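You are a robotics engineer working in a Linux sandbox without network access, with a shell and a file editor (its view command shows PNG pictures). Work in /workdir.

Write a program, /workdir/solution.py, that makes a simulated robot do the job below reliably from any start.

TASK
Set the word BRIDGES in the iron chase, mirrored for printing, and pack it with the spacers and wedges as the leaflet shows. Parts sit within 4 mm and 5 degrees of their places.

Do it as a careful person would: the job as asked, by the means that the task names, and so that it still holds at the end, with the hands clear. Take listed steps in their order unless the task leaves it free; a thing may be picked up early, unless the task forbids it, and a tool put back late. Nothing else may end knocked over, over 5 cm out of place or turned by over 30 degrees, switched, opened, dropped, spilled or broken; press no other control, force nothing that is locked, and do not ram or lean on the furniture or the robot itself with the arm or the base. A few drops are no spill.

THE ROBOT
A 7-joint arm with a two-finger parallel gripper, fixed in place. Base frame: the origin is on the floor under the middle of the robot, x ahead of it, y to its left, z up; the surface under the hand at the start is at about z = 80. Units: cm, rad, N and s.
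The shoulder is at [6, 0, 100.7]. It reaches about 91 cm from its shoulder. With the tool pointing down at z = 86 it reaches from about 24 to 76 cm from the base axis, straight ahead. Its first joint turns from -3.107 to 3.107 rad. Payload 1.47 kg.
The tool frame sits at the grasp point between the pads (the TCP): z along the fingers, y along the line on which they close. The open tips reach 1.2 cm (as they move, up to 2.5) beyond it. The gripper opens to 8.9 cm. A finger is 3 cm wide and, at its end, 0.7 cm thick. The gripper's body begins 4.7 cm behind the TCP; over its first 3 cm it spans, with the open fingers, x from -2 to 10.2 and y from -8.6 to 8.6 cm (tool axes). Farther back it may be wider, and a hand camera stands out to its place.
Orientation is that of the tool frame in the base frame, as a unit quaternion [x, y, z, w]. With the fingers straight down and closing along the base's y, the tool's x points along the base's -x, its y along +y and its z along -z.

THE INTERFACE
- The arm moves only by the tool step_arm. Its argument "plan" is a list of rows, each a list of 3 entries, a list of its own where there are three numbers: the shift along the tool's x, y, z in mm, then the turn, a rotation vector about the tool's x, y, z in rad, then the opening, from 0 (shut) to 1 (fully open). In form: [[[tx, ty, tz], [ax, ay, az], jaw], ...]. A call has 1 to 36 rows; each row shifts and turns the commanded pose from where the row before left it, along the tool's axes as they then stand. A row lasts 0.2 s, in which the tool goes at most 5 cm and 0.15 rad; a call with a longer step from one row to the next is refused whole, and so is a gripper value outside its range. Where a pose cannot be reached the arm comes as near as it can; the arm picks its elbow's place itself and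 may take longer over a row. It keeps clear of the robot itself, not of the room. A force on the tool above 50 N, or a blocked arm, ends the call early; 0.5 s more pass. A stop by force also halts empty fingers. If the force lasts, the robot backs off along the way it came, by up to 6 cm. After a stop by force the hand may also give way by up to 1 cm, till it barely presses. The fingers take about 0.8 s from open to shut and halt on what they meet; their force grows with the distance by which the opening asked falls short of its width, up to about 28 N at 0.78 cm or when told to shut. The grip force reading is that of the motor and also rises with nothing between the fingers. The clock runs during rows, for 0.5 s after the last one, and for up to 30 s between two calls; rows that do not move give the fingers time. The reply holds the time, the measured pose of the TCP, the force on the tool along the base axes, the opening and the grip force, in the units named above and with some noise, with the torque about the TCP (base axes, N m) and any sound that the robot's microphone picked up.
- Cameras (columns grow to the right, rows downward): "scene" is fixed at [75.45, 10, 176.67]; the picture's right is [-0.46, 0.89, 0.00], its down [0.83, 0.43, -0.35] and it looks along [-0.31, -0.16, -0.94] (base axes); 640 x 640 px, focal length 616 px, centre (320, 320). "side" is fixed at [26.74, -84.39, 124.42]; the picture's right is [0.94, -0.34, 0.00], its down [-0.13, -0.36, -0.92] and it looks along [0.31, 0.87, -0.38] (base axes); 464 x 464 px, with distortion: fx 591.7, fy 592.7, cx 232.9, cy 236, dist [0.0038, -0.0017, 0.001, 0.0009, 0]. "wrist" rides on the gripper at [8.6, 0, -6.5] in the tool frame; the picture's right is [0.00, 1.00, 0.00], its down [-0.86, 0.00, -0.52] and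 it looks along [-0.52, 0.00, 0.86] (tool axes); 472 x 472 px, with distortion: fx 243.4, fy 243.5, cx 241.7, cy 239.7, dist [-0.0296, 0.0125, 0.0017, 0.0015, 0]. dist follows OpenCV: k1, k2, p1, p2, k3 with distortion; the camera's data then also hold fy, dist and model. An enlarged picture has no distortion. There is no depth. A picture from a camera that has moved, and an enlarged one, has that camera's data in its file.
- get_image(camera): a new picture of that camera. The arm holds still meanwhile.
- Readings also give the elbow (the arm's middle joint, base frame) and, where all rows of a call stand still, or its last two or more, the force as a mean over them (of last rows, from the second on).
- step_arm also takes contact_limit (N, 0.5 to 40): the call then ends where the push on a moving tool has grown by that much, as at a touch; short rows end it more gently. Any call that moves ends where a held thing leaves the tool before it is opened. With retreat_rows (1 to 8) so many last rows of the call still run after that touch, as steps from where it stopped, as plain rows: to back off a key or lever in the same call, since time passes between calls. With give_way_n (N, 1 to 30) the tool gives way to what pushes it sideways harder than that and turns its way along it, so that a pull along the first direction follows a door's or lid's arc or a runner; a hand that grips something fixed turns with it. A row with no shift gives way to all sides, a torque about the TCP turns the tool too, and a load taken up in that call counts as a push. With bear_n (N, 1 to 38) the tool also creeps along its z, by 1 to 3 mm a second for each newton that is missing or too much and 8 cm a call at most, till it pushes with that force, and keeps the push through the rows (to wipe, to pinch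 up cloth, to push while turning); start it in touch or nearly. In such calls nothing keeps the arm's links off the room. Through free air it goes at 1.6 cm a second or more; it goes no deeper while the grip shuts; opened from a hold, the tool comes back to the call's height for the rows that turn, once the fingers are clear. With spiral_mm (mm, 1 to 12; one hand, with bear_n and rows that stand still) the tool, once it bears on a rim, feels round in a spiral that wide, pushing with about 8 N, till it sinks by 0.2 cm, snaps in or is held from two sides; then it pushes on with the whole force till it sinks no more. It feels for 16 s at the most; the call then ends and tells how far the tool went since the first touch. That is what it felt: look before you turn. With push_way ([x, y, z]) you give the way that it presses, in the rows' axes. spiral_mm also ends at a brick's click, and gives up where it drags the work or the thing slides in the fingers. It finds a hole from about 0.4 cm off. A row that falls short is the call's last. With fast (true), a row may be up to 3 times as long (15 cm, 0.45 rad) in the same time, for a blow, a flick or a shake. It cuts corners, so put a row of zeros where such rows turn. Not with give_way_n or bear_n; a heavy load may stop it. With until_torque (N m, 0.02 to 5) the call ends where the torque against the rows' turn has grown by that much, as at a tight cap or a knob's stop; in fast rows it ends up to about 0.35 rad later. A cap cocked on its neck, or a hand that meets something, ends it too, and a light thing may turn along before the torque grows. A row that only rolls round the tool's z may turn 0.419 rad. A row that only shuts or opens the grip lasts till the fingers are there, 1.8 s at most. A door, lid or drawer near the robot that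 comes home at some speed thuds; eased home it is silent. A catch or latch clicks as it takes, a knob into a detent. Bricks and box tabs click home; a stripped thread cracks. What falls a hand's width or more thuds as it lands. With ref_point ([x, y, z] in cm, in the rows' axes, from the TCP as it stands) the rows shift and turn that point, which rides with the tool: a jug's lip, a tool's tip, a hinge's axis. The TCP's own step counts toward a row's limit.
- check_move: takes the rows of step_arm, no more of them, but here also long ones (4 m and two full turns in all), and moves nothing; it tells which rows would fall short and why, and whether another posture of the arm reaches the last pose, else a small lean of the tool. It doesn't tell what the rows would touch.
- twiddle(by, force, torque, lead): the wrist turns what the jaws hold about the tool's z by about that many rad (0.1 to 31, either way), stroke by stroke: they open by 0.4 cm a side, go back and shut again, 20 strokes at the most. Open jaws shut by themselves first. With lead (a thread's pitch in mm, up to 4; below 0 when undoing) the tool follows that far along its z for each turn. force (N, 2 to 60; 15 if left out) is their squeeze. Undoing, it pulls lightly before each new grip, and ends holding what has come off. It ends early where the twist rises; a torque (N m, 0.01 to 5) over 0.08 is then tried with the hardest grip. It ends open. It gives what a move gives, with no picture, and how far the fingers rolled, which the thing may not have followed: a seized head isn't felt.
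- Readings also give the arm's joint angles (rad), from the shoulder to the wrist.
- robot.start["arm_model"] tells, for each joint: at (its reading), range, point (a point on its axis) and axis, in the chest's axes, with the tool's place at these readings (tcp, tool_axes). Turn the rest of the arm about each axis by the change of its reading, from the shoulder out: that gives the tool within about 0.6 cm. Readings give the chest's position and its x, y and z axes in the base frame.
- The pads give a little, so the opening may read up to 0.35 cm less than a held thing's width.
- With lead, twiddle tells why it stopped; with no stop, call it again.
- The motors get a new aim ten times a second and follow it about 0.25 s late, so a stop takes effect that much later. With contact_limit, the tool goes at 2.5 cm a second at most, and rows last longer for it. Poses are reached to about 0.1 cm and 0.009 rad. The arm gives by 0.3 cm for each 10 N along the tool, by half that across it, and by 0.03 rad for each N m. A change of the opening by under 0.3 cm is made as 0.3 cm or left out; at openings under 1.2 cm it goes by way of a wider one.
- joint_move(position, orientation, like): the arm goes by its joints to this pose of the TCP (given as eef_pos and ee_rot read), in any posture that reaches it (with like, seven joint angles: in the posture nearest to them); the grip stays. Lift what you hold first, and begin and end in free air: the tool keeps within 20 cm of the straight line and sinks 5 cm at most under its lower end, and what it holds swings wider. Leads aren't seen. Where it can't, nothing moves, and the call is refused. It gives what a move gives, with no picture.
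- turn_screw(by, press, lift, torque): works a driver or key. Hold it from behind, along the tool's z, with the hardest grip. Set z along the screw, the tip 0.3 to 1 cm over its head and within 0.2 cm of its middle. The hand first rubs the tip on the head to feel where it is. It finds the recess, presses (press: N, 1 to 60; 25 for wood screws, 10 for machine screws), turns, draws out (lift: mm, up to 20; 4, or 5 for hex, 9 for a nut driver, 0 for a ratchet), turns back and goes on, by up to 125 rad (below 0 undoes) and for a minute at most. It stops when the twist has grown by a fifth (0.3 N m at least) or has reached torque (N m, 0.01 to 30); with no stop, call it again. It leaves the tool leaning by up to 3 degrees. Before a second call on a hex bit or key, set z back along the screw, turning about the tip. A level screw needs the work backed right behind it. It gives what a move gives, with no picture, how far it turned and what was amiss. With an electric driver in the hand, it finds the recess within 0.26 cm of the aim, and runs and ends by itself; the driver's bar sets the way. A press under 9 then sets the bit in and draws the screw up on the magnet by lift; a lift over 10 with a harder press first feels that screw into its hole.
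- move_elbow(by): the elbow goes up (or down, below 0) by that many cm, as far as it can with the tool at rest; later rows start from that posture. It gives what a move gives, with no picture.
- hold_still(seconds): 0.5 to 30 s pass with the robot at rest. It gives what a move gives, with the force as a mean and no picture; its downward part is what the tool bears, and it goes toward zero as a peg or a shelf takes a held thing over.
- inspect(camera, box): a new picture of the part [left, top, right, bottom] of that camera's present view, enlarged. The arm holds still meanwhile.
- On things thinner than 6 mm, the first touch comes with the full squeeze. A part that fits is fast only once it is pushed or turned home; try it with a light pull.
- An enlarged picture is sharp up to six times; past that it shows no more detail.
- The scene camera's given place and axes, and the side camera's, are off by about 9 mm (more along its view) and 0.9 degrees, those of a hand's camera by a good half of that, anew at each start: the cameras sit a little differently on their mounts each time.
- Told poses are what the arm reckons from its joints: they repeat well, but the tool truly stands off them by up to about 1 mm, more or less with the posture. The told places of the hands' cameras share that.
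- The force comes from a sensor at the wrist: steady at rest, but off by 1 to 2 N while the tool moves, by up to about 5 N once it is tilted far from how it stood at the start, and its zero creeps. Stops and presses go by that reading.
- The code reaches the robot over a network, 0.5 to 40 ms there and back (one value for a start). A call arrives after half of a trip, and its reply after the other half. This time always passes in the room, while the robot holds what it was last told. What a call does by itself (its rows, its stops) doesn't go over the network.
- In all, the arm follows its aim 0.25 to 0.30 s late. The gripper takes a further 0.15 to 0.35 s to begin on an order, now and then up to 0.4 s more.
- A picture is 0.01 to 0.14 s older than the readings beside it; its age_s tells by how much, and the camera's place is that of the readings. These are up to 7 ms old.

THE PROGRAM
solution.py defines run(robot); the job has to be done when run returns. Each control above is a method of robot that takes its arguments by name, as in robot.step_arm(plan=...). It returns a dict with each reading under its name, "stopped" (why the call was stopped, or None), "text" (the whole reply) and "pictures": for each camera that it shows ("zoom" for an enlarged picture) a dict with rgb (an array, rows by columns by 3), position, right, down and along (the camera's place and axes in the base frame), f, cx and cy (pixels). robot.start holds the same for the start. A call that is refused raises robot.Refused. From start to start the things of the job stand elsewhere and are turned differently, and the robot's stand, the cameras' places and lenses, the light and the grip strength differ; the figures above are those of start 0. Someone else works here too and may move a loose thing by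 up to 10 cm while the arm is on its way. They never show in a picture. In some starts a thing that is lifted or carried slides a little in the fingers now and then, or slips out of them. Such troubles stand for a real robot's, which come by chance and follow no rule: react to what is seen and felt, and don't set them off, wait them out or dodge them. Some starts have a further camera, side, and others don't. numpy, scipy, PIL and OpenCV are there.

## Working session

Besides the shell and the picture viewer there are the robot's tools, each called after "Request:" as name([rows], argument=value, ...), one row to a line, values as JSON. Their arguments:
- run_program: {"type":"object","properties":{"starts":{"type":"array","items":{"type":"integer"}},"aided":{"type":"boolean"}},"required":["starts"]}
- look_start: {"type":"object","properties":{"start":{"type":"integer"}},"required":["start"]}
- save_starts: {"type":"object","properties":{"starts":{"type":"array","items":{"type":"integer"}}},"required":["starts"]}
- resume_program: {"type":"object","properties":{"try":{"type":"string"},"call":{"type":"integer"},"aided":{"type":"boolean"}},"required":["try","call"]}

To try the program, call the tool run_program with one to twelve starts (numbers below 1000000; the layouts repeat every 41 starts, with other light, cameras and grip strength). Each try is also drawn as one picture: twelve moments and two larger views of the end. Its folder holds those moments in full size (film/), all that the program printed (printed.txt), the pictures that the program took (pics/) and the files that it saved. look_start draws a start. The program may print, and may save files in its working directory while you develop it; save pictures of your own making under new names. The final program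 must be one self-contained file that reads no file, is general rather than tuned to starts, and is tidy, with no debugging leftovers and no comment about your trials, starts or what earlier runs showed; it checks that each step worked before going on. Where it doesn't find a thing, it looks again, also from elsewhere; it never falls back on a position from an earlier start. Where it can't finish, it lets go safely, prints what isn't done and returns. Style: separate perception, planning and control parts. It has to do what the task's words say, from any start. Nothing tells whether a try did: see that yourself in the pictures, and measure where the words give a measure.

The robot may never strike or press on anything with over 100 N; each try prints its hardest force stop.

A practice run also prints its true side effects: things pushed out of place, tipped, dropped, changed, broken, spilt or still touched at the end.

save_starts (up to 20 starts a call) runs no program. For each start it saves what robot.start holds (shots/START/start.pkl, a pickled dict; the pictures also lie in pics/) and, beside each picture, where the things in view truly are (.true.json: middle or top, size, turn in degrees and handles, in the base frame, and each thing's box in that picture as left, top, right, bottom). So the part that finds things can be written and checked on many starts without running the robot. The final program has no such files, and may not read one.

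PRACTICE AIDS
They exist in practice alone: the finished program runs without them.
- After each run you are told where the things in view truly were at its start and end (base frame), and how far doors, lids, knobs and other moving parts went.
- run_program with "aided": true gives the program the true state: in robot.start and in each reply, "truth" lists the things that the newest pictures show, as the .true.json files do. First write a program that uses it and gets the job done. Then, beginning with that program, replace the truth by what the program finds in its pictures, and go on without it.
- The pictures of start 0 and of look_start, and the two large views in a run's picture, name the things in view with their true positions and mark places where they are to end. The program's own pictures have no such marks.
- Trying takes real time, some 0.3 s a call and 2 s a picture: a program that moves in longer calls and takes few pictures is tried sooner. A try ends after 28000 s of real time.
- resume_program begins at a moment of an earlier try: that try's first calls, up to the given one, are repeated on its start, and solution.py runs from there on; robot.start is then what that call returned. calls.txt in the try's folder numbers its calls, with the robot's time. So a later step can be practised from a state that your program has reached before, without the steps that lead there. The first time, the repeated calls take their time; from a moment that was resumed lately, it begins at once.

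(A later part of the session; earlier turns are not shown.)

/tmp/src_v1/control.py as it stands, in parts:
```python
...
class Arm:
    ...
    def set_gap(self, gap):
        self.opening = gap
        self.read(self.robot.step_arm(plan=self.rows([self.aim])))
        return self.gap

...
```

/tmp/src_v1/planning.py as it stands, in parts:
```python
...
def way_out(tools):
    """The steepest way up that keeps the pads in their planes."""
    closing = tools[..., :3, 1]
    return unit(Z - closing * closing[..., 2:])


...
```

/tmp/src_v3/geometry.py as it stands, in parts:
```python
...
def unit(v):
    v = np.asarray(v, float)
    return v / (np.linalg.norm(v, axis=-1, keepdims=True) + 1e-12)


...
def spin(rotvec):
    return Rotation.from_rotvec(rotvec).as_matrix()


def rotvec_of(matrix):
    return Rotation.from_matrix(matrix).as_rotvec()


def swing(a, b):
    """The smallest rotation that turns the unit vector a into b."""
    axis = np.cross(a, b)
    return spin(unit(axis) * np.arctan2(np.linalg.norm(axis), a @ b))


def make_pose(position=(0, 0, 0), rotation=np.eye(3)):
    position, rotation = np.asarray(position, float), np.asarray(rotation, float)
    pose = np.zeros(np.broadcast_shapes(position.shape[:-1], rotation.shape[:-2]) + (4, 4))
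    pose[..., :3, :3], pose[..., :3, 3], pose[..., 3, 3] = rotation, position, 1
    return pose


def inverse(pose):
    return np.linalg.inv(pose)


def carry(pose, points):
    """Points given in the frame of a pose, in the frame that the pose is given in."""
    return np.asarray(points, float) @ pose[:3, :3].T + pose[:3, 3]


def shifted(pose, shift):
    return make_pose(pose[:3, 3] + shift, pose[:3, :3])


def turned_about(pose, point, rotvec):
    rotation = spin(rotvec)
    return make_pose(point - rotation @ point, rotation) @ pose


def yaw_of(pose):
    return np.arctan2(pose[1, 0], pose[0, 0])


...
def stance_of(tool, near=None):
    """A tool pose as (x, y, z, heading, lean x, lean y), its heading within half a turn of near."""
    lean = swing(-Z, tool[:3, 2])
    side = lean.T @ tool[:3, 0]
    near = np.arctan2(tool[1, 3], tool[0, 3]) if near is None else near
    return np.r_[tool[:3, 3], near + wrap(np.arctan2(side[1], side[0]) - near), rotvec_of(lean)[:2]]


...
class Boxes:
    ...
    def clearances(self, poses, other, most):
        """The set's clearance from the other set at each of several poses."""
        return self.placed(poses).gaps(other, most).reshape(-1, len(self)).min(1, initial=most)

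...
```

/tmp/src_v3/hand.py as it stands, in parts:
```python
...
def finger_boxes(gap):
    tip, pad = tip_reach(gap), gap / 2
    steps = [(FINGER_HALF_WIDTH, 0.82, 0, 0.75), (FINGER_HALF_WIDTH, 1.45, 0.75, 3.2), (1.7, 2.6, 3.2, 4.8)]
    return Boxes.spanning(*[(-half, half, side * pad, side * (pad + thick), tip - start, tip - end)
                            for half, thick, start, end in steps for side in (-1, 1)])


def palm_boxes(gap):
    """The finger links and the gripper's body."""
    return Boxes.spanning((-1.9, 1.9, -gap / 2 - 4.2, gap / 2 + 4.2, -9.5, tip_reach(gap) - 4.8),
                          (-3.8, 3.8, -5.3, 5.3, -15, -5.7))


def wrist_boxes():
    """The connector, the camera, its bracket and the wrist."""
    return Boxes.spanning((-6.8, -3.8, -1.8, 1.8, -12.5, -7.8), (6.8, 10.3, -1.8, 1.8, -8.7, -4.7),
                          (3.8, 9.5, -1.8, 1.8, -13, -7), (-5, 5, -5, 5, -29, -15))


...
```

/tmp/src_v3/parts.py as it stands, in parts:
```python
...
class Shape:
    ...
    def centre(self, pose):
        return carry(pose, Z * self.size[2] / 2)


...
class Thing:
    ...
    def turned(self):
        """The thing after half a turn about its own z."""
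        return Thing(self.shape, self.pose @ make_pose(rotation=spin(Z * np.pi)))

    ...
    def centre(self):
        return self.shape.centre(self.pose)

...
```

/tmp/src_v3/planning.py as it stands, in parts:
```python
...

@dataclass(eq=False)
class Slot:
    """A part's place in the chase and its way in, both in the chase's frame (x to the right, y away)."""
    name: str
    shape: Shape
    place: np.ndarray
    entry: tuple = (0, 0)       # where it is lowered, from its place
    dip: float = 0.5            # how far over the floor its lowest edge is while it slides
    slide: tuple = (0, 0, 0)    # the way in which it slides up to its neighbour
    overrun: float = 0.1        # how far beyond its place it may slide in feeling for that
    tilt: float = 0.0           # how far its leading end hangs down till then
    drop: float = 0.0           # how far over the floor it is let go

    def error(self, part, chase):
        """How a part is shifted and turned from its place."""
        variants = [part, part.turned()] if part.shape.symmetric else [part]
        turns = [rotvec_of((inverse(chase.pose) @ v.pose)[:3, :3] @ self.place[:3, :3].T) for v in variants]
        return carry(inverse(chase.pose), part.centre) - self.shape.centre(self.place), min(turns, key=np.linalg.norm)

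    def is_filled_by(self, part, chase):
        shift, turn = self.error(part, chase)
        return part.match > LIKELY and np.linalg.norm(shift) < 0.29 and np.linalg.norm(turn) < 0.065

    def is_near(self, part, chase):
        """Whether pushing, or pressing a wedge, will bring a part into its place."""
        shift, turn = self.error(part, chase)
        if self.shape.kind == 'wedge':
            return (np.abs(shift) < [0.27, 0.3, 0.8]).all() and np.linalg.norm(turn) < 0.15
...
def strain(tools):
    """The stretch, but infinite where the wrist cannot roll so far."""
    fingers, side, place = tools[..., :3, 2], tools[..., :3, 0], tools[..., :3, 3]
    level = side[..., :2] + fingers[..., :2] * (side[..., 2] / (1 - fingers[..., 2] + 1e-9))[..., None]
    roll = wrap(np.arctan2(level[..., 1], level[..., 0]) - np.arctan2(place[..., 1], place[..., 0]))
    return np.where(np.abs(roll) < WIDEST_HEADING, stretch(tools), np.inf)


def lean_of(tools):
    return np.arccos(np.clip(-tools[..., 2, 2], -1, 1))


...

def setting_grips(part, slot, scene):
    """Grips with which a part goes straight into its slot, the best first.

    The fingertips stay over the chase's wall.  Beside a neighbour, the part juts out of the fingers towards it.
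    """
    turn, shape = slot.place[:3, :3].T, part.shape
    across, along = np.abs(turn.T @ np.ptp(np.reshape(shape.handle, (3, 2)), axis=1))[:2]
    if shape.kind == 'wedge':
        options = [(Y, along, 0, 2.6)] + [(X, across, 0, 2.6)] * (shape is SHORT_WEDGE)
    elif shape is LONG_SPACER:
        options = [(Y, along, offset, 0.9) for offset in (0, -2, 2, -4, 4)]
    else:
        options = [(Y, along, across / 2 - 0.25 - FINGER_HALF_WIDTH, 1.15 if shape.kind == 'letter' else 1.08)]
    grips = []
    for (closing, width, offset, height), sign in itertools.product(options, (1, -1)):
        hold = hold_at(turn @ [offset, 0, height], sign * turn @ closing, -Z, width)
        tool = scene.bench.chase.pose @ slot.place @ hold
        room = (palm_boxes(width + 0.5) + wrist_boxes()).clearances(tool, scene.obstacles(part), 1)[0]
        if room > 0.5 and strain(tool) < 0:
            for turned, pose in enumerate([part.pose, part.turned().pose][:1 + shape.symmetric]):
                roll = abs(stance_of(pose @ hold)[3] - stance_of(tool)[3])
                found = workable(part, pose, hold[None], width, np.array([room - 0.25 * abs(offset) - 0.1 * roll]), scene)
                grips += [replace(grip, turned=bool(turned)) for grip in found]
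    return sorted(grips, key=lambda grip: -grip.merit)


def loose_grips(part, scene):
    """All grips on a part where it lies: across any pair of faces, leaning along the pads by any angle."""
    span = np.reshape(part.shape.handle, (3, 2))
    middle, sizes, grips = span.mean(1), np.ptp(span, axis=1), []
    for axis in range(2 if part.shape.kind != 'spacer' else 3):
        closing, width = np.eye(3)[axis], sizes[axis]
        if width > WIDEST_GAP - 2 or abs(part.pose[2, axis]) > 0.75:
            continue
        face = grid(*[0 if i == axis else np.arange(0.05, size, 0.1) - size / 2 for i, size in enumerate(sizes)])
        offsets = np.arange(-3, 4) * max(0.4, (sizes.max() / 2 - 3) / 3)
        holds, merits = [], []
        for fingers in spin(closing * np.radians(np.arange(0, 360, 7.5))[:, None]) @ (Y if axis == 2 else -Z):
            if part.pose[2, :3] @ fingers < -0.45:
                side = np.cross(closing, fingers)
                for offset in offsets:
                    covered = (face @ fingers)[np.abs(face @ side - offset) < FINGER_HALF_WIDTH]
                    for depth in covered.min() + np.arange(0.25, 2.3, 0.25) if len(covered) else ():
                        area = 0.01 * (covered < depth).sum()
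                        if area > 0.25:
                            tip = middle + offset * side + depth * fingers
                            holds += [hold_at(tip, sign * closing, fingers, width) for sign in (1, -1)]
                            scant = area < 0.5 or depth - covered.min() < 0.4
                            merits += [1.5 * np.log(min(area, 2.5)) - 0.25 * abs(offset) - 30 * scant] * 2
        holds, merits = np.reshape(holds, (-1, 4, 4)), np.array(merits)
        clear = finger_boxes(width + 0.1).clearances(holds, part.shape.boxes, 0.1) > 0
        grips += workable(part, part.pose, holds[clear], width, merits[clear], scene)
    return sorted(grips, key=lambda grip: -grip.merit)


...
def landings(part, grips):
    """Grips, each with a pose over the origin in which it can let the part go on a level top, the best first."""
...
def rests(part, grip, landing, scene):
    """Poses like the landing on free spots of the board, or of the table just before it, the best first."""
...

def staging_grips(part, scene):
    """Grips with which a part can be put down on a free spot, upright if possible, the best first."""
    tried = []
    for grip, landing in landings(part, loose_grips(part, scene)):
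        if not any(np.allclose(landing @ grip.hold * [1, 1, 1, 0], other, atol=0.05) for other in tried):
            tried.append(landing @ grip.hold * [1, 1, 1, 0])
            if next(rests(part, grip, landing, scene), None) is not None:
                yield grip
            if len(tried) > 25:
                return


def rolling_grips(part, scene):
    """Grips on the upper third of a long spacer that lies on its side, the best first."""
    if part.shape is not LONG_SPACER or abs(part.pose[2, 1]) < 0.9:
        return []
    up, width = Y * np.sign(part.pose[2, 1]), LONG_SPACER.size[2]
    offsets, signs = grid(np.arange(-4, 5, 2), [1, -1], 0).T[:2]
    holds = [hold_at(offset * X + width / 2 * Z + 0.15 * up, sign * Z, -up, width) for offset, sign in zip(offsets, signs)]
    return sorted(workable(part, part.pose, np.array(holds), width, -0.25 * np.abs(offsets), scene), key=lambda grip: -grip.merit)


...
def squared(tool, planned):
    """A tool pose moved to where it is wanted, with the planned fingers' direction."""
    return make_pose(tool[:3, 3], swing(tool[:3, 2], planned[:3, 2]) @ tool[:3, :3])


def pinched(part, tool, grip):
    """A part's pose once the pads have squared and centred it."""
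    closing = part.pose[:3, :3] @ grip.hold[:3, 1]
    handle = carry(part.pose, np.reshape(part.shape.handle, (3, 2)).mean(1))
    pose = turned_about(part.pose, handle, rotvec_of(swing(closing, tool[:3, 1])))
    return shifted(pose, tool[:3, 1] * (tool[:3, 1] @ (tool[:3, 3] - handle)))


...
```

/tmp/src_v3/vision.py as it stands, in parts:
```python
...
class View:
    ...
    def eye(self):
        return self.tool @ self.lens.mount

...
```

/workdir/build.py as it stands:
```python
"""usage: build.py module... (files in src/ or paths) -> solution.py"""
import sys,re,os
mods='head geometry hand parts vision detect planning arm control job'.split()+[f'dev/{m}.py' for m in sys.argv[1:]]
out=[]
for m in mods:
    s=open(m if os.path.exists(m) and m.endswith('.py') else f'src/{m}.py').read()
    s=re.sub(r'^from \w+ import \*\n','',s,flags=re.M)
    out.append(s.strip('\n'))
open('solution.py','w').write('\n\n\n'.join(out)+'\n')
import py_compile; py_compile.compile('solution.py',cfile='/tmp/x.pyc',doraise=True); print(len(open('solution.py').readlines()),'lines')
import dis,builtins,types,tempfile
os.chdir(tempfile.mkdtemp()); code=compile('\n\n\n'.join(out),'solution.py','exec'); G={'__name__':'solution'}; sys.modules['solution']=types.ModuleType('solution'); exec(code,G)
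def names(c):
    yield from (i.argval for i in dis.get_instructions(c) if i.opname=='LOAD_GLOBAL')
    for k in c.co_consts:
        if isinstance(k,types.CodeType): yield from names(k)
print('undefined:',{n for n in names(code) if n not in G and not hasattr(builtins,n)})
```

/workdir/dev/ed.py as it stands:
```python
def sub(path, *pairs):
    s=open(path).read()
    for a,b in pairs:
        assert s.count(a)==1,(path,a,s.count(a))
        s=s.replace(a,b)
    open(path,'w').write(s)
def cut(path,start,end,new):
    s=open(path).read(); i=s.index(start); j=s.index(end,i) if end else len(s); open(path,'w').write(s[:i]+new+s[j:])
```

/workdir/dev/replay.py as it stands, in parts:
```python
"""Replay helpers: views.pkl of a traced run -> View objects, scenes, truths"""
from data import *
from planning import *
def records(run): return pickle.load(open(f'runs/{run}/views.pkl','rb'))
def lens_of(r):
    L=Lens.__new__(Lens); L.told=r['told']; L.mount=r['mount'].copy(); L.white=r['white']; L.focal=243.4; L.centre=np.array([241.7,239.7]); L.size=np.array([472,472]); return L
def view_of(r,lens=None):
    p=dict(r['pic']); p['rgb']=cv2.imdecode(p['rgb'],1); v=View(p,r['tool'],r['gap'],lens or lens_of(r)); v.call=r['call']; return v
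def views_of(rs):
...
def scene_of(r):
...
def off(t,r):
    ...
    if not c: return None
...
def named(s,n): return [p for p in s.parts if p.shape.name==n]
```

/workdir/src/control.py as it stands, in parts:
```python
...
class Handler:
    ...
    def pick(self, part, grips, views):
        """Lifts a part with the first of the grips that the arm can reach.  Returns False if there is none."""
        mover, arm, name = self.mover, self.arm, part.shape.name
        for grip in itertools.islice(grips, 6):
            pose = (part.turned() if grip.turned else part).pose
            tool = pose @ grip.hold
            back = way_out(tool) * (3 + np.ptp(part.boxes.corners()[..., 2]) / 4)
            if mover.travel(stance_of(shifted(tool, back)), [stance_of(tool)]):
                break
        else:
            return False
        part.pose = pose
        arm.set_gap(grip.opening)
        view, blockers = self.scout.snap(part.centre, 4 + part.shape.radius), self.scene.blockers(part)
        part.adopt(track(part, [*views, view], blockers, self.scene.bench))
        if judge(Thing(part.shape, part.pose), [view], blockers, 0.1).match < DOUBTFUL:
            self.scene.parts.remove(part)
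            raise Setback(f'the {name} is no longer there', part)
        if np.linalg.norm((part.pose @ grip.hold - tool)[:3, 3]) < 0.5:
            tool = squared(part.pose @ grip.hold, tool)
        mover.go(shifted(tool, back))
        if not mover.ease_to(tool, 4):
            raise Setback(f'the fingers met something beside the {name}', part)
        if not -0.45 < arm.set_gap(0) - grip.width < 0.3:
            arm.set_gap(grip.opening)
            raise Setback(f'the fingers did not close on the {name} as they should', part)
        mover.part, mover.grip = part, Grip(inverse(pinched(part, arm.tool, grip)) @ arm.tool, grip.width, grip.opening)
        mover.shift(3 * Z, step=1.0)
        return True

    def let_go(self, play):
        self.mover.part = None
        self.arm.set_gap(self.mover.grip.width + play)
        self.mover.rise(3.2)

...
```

View /workdir/pics/m1.png

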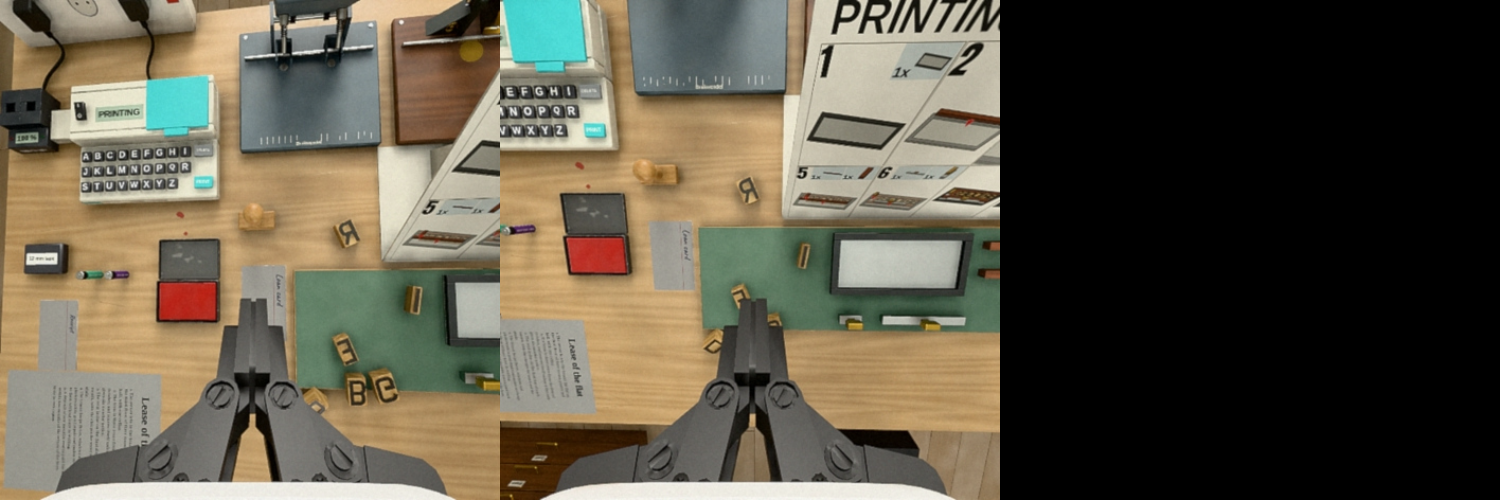

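```bash
cd /workdir && cat dev/t10.py; cat dev/scenes.py | head -30; cat > dev/u7.py <<'E'
from replay import *
R=records('017_start9')
r=[r for r in R if r['call']<=190][-1]; s=scene_of(r); p=named(s,'letter R')[0]
print(s.bench.leaflet.pose[:3,3], s.bench.board.pose[:3,3], r['truth'].get('printing forme leaflet'))
for dy in (0,-.3,-.6,-1,-1.5,-2,-3):
    s2=scene_of(r); s2.bench.leaflet.pose[1,3]+=dy; p=named(s2,'letter R')[0]; g=loose_grips(p,s2)
    print(dy,len(g),[(stance_of(p.pose@x.hold)[3:].round(2),round(x.merit,1)) for x in g[:3]])
E
python3 dev/u7.py
```

```text
"""planner fuzz: a part lies in a random attitude at a random place; how many steps to set it?"""
from t7 import *
import collections
def solve(sc,sl,slots,p):
    log=[]
    for k in range(8):
        if setting_grips(p,sl,sc): return log+['set']
        g=rolling_grips(p,sc)
        if g:
            gg=replace(g[0],opening=g[0].width+.3); r=next((r for l in rolled_landings(p) for r in rests(p,gg,l,sc)),None)
            if r is not None:
                ax=r[:3,0]; p.pose=make_pose([*p.shape.centre(r)[:2],p.shape.boxes.placed(r).lowest()],np.array([ax,np.cross(Z,ax),Z]).T); log.append('roll'); continue
            log.append('norest')
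        def stage(q):
            g=next(staging_grips(q,sc),None)
            if g is None: return None
            r=next(r for _,l in landings(q,[g]) for r in rests(q,g,l,sc)); a=np.degrees(lean_of(q.pose@g.hold)); q.pose=r; lo=q.boxes.lowest(); q.pose=settled(q); q.pose=shifted(q.pose,Z*(lo-q.boxes.lowest()))
            return f'{q.shape.name[-1] if q is not p else ""}move{a:.0f}>{np.degrees(lean_of(r@g.hold)):.0f}'+('S' if g.merit<-15 else '')
        m=stage(p) or next(filter(None,map(stage,hindrances(p,later_parts(sl,slots,sc),sc))),None)
        if m: log.append(m); continue
        d=drag_plan(p,sc)
        if not d: return log+['STUCK']
        p.pose=shifted(p.pose,d[1]); log.append(f'drag{np.linalg.norm(d[1]):.1f}')
    return log+['LOOP']
def case(seed):
    rng=np.random.default_rng(seed); s=rng.choice(sorted(RUNS)); sc=scene_of(s); slots=layout(); k=rng.choice([0,0,1,2,3,4,5,6,7,8,8,9,9,10,10,11,11]); ch=sc.bench.chase.pose
    A=assign(slots,sc)
    for sl in slots[:k]: A[sl].pose=ch@sl.place
    p=A[slots[k]]; ups=[Z,Y,-Y]+([X,-X] if p.shape.radius<3 and p.shape.kind!='wedge' else [])+([-Z] if p.shape.kind=='letter' else [])
    for t in range(3000):
        up=ups[rng.integers(len(ups))]; yaw=rng.uniform(-np.pi,np.pi) if p.shape.radius<3 else rng.normal()*.12
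        att=spin(Z*yaw)@(swing(up,Z) if up[2]>-.5 else spin(X*np.pi)); where=rng.choice(['chase','board','table'],p=[.4,.4,.2]) if t%200==0 else where
        loc={'chase':[rng.uniform(-10,10),rng.uniform(-4,4),CHASE_FLOOR],'board':[rng.uniform(-30,30),rng.uniform(-12,6),0],'table':[rng.uniform(-30,30),rng.uniform(-17,-13),-1.5]}[where]
        pose=ch@make_pose(loc)@grounded(p.shape,att)
        if p.shape.boxes.placed(shifted(pose,.02*Z)).gaps(sc.obstacles(p),1).min()>0 and (where!='board' or abs(carry(inverse(sc.bench.board.pose),p.shape.centre(pose))[1])<9.4): break
    else: return None
    p.pose=pose; t0=time.time(); log=solve(sc,slots[k],slots,p)
    return seed,s,slots[k].name,where,np.round(loc,1).tolist(),up.astype(int).tolist(),round(np.degrees(yaw)),log,round(time.time()-t0)
if __name__=='__main__':
    import multiprocessing as mp
    out=[o for o in mp.Pool(2).map(case,range(int(sys.argv[1]),int(sys.argv[2])),1) if o]
    print(len(out),collections.Counter(len(o[7]) for o in out),'cpu max',max(o[8] for o in out))
    for o in out:
        if o[7][-1]!='set' or len(o[7])>3: print(*o)
from data import *
from planning import *
M=pickle.load(open('dev/mounts.pkl','rb')); out={}
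for s in sorted(RUNS):
    D=load(s); lens,V=views(D); lens.mount,cp=M[s]; S=[v for k,v in V.items() if k[0] in 's']
    w=np.median(np.concatenate([sample(v.rgb,v.project(P)) for v in S for P in [carry(cp,grid([-6,0,6],[-2,2],.4))] if v.shows(P).all()]),0); lens.white=np.float32(w/w.mean())
    bench=Bench(Thing(CHASE,cp),Thing(BOARD,shifted(cp,[-3.2,0,-1.5])),Thing(LEAFLET,shifted(cp,[7.45,-1.4,-1.5])))
    F,rest=find_parts(PARTS,S,Plan(S,cp[:3,3]-[2,0,0],(26,52),bench.table,bench.leaflet.solid),bench,[])
    out[s]=(cp,[(PARTS.index(f.shape),f.pose) for f in F],rest)
pickle.dump(out,open('dev/scenes.pkl','wb'))
[69.72 -0.45 80.01] [59.05  0.96 80.01] [{'name': 'printing forme leaflet', 'centre': [79.4, -0.5, 93.3], 'size': [42.0, 19.3, 26.5], 'yaw': -90.0, 'tilt': 0, 'foot_top_z': [80.0, 106.5]}]
0 0 []
-0.3 0 []
-0.6 0 []
-1 0 []
-1.5 0 []
-2 48 [(array([ 0.39,  0.14, -0.36]), np.float64(3.4)), (array([ 0.39,  0.09, -0.24]), np.float64(3.3)), (array([ 0.39,  0.09, -0.24]), np.float64(3.3))]
-3 448 [(array([ 0.39,  0.09, -0.24]), np.float64(4.4)), (array([ 0.39,  0.09, -0.24]), np.float64(4.4)), (array([ 0.39,  0.14, -0.36]), np.float64(4.4))]
```

```bash
cd /workdir && python3 - <<'E'
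import sys; sys.path.insert(0,'dev')
from ed import *
cut('src/planning.py','@dataclass\nclass Grip:','def setting_grips','''@dataclass
class Grip:
    frame: np.ndarray       # the pose in which the part is taken to be, from where it lies
    hold: np.ndarray        # the tool's pose in that frame
    width: float
    opening: float
    merit: float = 0.0


def workable(part, pose, holds, width, merits, scene, skew=0.0):
    """Those of the holds, all of one width, that the hand can take on a part that is taken to be at a pose."""
    tools = pose @ holds
    keep = (strain(tools) < 0) & (lean_of(tools) < 1.1)
    holds, tools, merits = holds[keep], tools[keep], merits[keep]
    frame, obstacles, grips = inverse(part.pose) @ pose, scene.obstacles(part) + part.boxes, []
    above = tools + make_pose(1.5 * way_out(tools)) - np.eye(4)
    pinching = finger_boxes(width).clearances(tools, scene.obstacles(part), 0.45)
    body = (palm_boxes(width + 1.2 + 3 * skew) + wrist_boxes()).clearances(tools, obstacles, 1.5)
    for play in (0.6, 0.3):
        opening = width + 2 * play + 3 * skew
        room = np.min([pinching, *(finger_boxes(opening).clearances(t, obstacles, 0.45) for t in (tools, above))], 0)
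        total = merits + 5 * np.minimum(room, play) + body - lean_of(tools) - 0.3 * np.maximum(strain(tools) + 3, 0)
        grips += [Grip(frame, holds[i], width, opening, total[i]) for i in np.flatnonzero((room > 0.1) & (body > 0.4))]
    return grips


''')
sub('src/planning.py',
('''            for turned, pose in enumerate([part.pose, part.turned().pose][:1 + shape.symmetric]):
                roll = abs(stance_of(pose @ hold)[3] - stance_of(tool)[3])
                found = workable(part, pose, hold[None], width, np.array([room - 0.25 * abs(offset) - 0.1 * roll]), scene)
                grips += [replace(grip, turned=bool(turned)) for grip in found]
''','''            for pose in [part.pose, part.turned().pose][:1 + shape.symmetric]:
                roll = abs(stance_of(pose @ hold)[3] - stance_of(tool)[3])
                grips += workable(part, pose, hold[None], width, np.array([room - 0.25 * abs(offset) - 0.1 * roll]), scene)
'''),
('''def loose_grips(part, scene):
    """All grips on a part where it lies: across any pair of faces, leaning along the pads by any angle."""
    span = np.reshape(part.shape.handle, (3, 2))
''','''def loose_grips(part, scene, skew=np.zeros(3)):
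    """All grips on a part where it lies: across any pair of faces, leaning along the pads by any angle.

    With a skew (a rotation vector) the pads are not parallel to the faces.
    """
    span, pose = np.reshape(part.shape.handle, (3, 2)), turned_about(part.pose, part.centre, skew)
'''),
('''        holds, merits = [], []
        for fingers in''','''        holds, merits, sink = [], [], width / 2 * abs(pose[2, axis] - part.pose[2, axis])
        for fingers in'''),
('tip = middle + offset * side + depth * fingers','tip = middle + offset * side + (depth + sink) * fingers'),
('grips += workable(part, part.pose, holds[clear], width, merits[clear], scene)','grips += workable(part, pose, holds[clear], width, merits[clear], scene, np.linalg.norm(skew))'))
cut('src/planning.py','def staging_grips','def rolling_grips','''def staging_grips(part, scene):
    """Grips with which a part can be put down on a free spot, upright if possible, the best first.

    A small part that the hand cannot take squarely may be taken askew: leaning outwards, or turned.
    """
    outwards = unit(np.cross(part.centre, Z))
    skews = [0 * Z] + [0.15 * outwards, 0.3 * Z, -0.3 * Z, 0.28 * outwards] * bool(part.shape.radius < 3)
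    for skew in skews:
        tried = []
        for grip, landing in landings(part, loose_grips(part, scene, skew)):
            tool = landing @ grip.hold
            if len(tried) < 25 and not any(np.allclose(tool[:3, :3], other, atol=0.05) for other in tried):
                tried.append(tool[:3, :3])
                if next(rests(part, grip, landing, scene), None) is not None:
                    yield grip


''')
sub('src/control.py',
('''            pose = (part.turned() if grip.turned else part).pose
            tool = pose @ grip.hold
''','''            tool = part.pose @ grip.frame @ grip.hold
'''),
('''        part.pose = pose
        arm.set_gap(grip.opening)
''','''        arm.set_gap(grip.opening)
'''),
('''        if np.linalg.norm((part.pose @ grip.hold - tool)[:3, 3]) < 0.5:
            tool = squared(part.pose @ grip.hold, tool)
''','''        wanted = part.pose @ grip.frame @ grip.hold
        if np.linalg.norm((wanted - tool)[:3, 3]) < 0.5:
            tool = squared(wanted, tool)
'''),
('''        if not -0.45 < arm.set_gap(0) - grip.width < 0.3:
''','''        if not -0.45 < arm.set_gap(0) - grip.width < max(0.3, grip.opening - grip.width - 0.9):
'''),
('''        mover.part, mover.grip = part, Grip(inverse(pinched(part, arm.tool, grip)) @ arm.tool, grip.width, grip.opening)
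''','''        mover.part, mover.grip = part, replace(grip, hold=inverse(pinched(part, arm.tool, grip)) @ arm.tool)
'''))
sub('src/planning.py',('''    closing = part.pose[:3, :3] @ grip.hold[:3, 1]
    handle = carry(part.pose, np.reshape(part.shape.handle, (3, 2)).mean(1))
    pose = turned_about(part.pose, handle, rotvec_of(swing(closing, tool[:3, 1])))
''','''    pose = part.pose @ grip.frame
    handle = carry(pose, np.reshape(part.shape.handle, (3, 2)).mean(1))
    pose = turned_about(pose, handle, rotvec_of(swing(pose[:3, :3] @ grip.hold[:3, 1], tool[:3, 1])))
'''))
E
cat dev/t7.py | head -30; cat > dev/u8.py <<'E'
from replay import *
import collections
R=records('017_start9'); r=[r for r in R if r['call']<=190][-1]
def case(seed):
    rng=np.random.default_rng(seed); s=scene_of(r); p=named(s,'letter R')[0]
    if seed:
        d=np.array([rng.choice([-5,0,5]),rng.choice([0,-5,-10,-15,5]),0])
        for t in [*vars(s.bench).values(),*s.parts]: t.pose=shifted(t.pose,d)
        lf=s.bench.leaflet.pose[:3,3]; side=rng.choice([1,1,-1])
        p.pose=make_pose([lf[0]+rng.uniform(1.5,7),lf[1]+side*(21+rng.uniform(3.5,7)),80],spin(Z*rng.uniform(-3.2,3.2)))
        if np.hypot(*p.centre[:2])>82: return
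    t=time.time(); g=next(staging_grips(p,s),None)
    a=None if g is None else tuple(np.round(np.abs(p.pose[:3,:3]@rotvec_of(g.frame[:3,:3]))*[0,0,1]+[np.hypot(*rotvec_of(g.frame[:3,:3])[:2]),0,0],2).tolist())
    return a,seed,(p.centre-s.bench.leaflet.pose[:3,3])[:2].round(1),round(np.hypot(*p.centre[:2]),1),round(np.degrees(yaw_of(p.pose))),g and round(g.merit,1),round(time.time()-t,1)
import multiprocessing as mp
out=[o for o in mp.Pool(2).map(case,range(160),1) if o]
print(out[0]); print(collections.Counter(o[0] for o in out))
for o in out:
    if o[0] is None: print(*o)
E
python3 dev/u8.py
```

```text
from data import *
from planning import *
def scene_of(s):
    cp,F,rest=pickle.load(open('dev/scenes.pkl','rb'))[s]
    bench=Bench(Thing(CHASE,cp),Thing(BOARD,shifted(cp,[-3.2,0,-1.5])),Thing(LEAFLET,shifted(cp,[7.45,-1.4,-1.5])))
    return Scene(bench,[Thing(PARTS[i],p if PARTS[i].kind!='spacer' or p[2,2]>-.5 else p@make_pose([0,0,1.6],spin(X*np.pi))) for i,p in F],Boxes(),rest)
if __name__=='__main__':
  for s in sorted(RUNS):
    sc=scene_of(s); slots=layout(); o=f'{s}:'
    for sl in slots:
        p=assign(slots,sc)[sl]
        for k in range(3):
            t0=time.time(); g=setting_grips(p,sl,sc)
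            if g: o+=f" {g[0].merit:.1f}"+('n' if g[0].opening-g[0].width<1 else ''); p.pose=sc.bench.chase.pose@sl.place; break
            g=next(staging_grips(p,sc),None)
            if g is None: o+=f'\n   {sl.name} STUCK {p.centre}'; p.pose=sc.bench.chase.pose@sl.place; break
            l=landings(p,[g])[0][1]; r=next(rests(p,g,l,sc)); d=np.degrees
            o+=f"\n   {sl.name} at {p.centre} tilt {d(tilt_of(p.pose)):.0f} w{g.width:.1f} m{g.merit:.1f} lean {d(lean_of(p.pose@g.hold)):.0f}>{d(lean_of(r@g.hold)):.0f} rest {r[:3,3]} tilt {d(tilt_of(r)):.0f} {time.time()-t0:.1f}s"
            up=r[2,:3]; a=np.argmax(abs(up)); R=swing(r[:3,a]*np.sign(up[a]),Z)@r[:3,:3]; lo=p.shape.boxes.placed(r).lowest(); p.pose=make_pose(r[:3,3],R); p.pose=shifted(p.pose,Z*(lo-p.boxes.lowest()))
            if p.shape.kind=='spacer' and p.pose[2,2]<-.5: p.pose=p.pose@make_pose([0,0,1.6],spin(X*np.pi))
    print(o)
((0.0, 0.0, 0.3), 0, array([ 4.7, 26.7]), np.float64(78.9), -67, np.float64(1.9), 1.0)
Counter({(0.0, 0.0, 0.0): 89, (0.0, 0.0, 0.3): 13, None: 6, (0.15, 0.0, 0.0): 6, (0.28, 0.0, 0.0): 2})
None 28 [ 5.7 24.6] 80.9 -165 None 1.3
None 57 [  6.1 -25.7] 81.9 -39 None 1.1
None 61 [  5.2 -27. ] 81.6 -24 None 1.1
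None 76 [ 5.3 27. ] 81.4 -155 None 1.1
None 88 [  5.3 -26.9] 81.7 60 None 1.1
None 139 [  2.3 -24.8] 80.1 165 None 1.5
```

```bash
cd /workdir && python3 - <<'E'
import sys; sys.path.insert(0,'dev')
from ed import *
sub('src/planning.py',('''    skews = [0 * Z] + [0.15 * outwards, 0.3 * Z, -0.3 * Z, 0.28 * outwards] * bool(part.shape.radius < 3)
    for skew in skews:
''','''    skews = sorted((lean * outwards + turn * Z for lean in (0, 0.14, 0.27, 0.4) for turn in (0, 0.25, -0.25)), key=np.linalg.norm)
    for skew in skews if part.shape.radius < 3 else skews[:1]:
'''))
sub('src/control.py',('self.arm.set_gap(self.mover.grip.width + play)','self.arm.set_gap(max(self.arm.gap, self.mover.grip.width) + play)'))
E
python3 dev/u8.py; timeout 500 python3 dev/t10.py 0 120
```

```text
((0.0, 0.0, 0.25), 0, array([ 4.7, 26.7]), np.float64(78.9), -67, np.float64(1.4), 0.9)
Counter({(0.0, 0.0, 0.0): 89, (0.0, 0.0, 0.25): 11, (0.14, 0.0, 0.0): 7, (0.27, 0.0, 0.25): 5, (0.27, 0.0, 0.0): 2, (0.14, 0.0, 0.25): 1, None: 1})
None 139 [  2.3 -24.8] 80.1 165 None 4.5
120 Counter({2: 81, 1: 26, 3: 12, 5: 1}) cpu max 13
52 19 short spacer chase [-8.5, -0.0, 0.4] [0, 0, 1] 95 ['STUCK'] 13
76 11 long wedge board [-13.3, -6.4, 0.0] [0, -1, 0] -6 ['emove1>0', 'move45>45S', 'move0>0', 'move15>65', 'set'] 2
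```

```bash
cd /workdir && python3 build.py chaos trace; rm -rf /tmp/src_v3; cp -r src /tmp/src_v3
```

```text
2236 lines
undefined: set()
```

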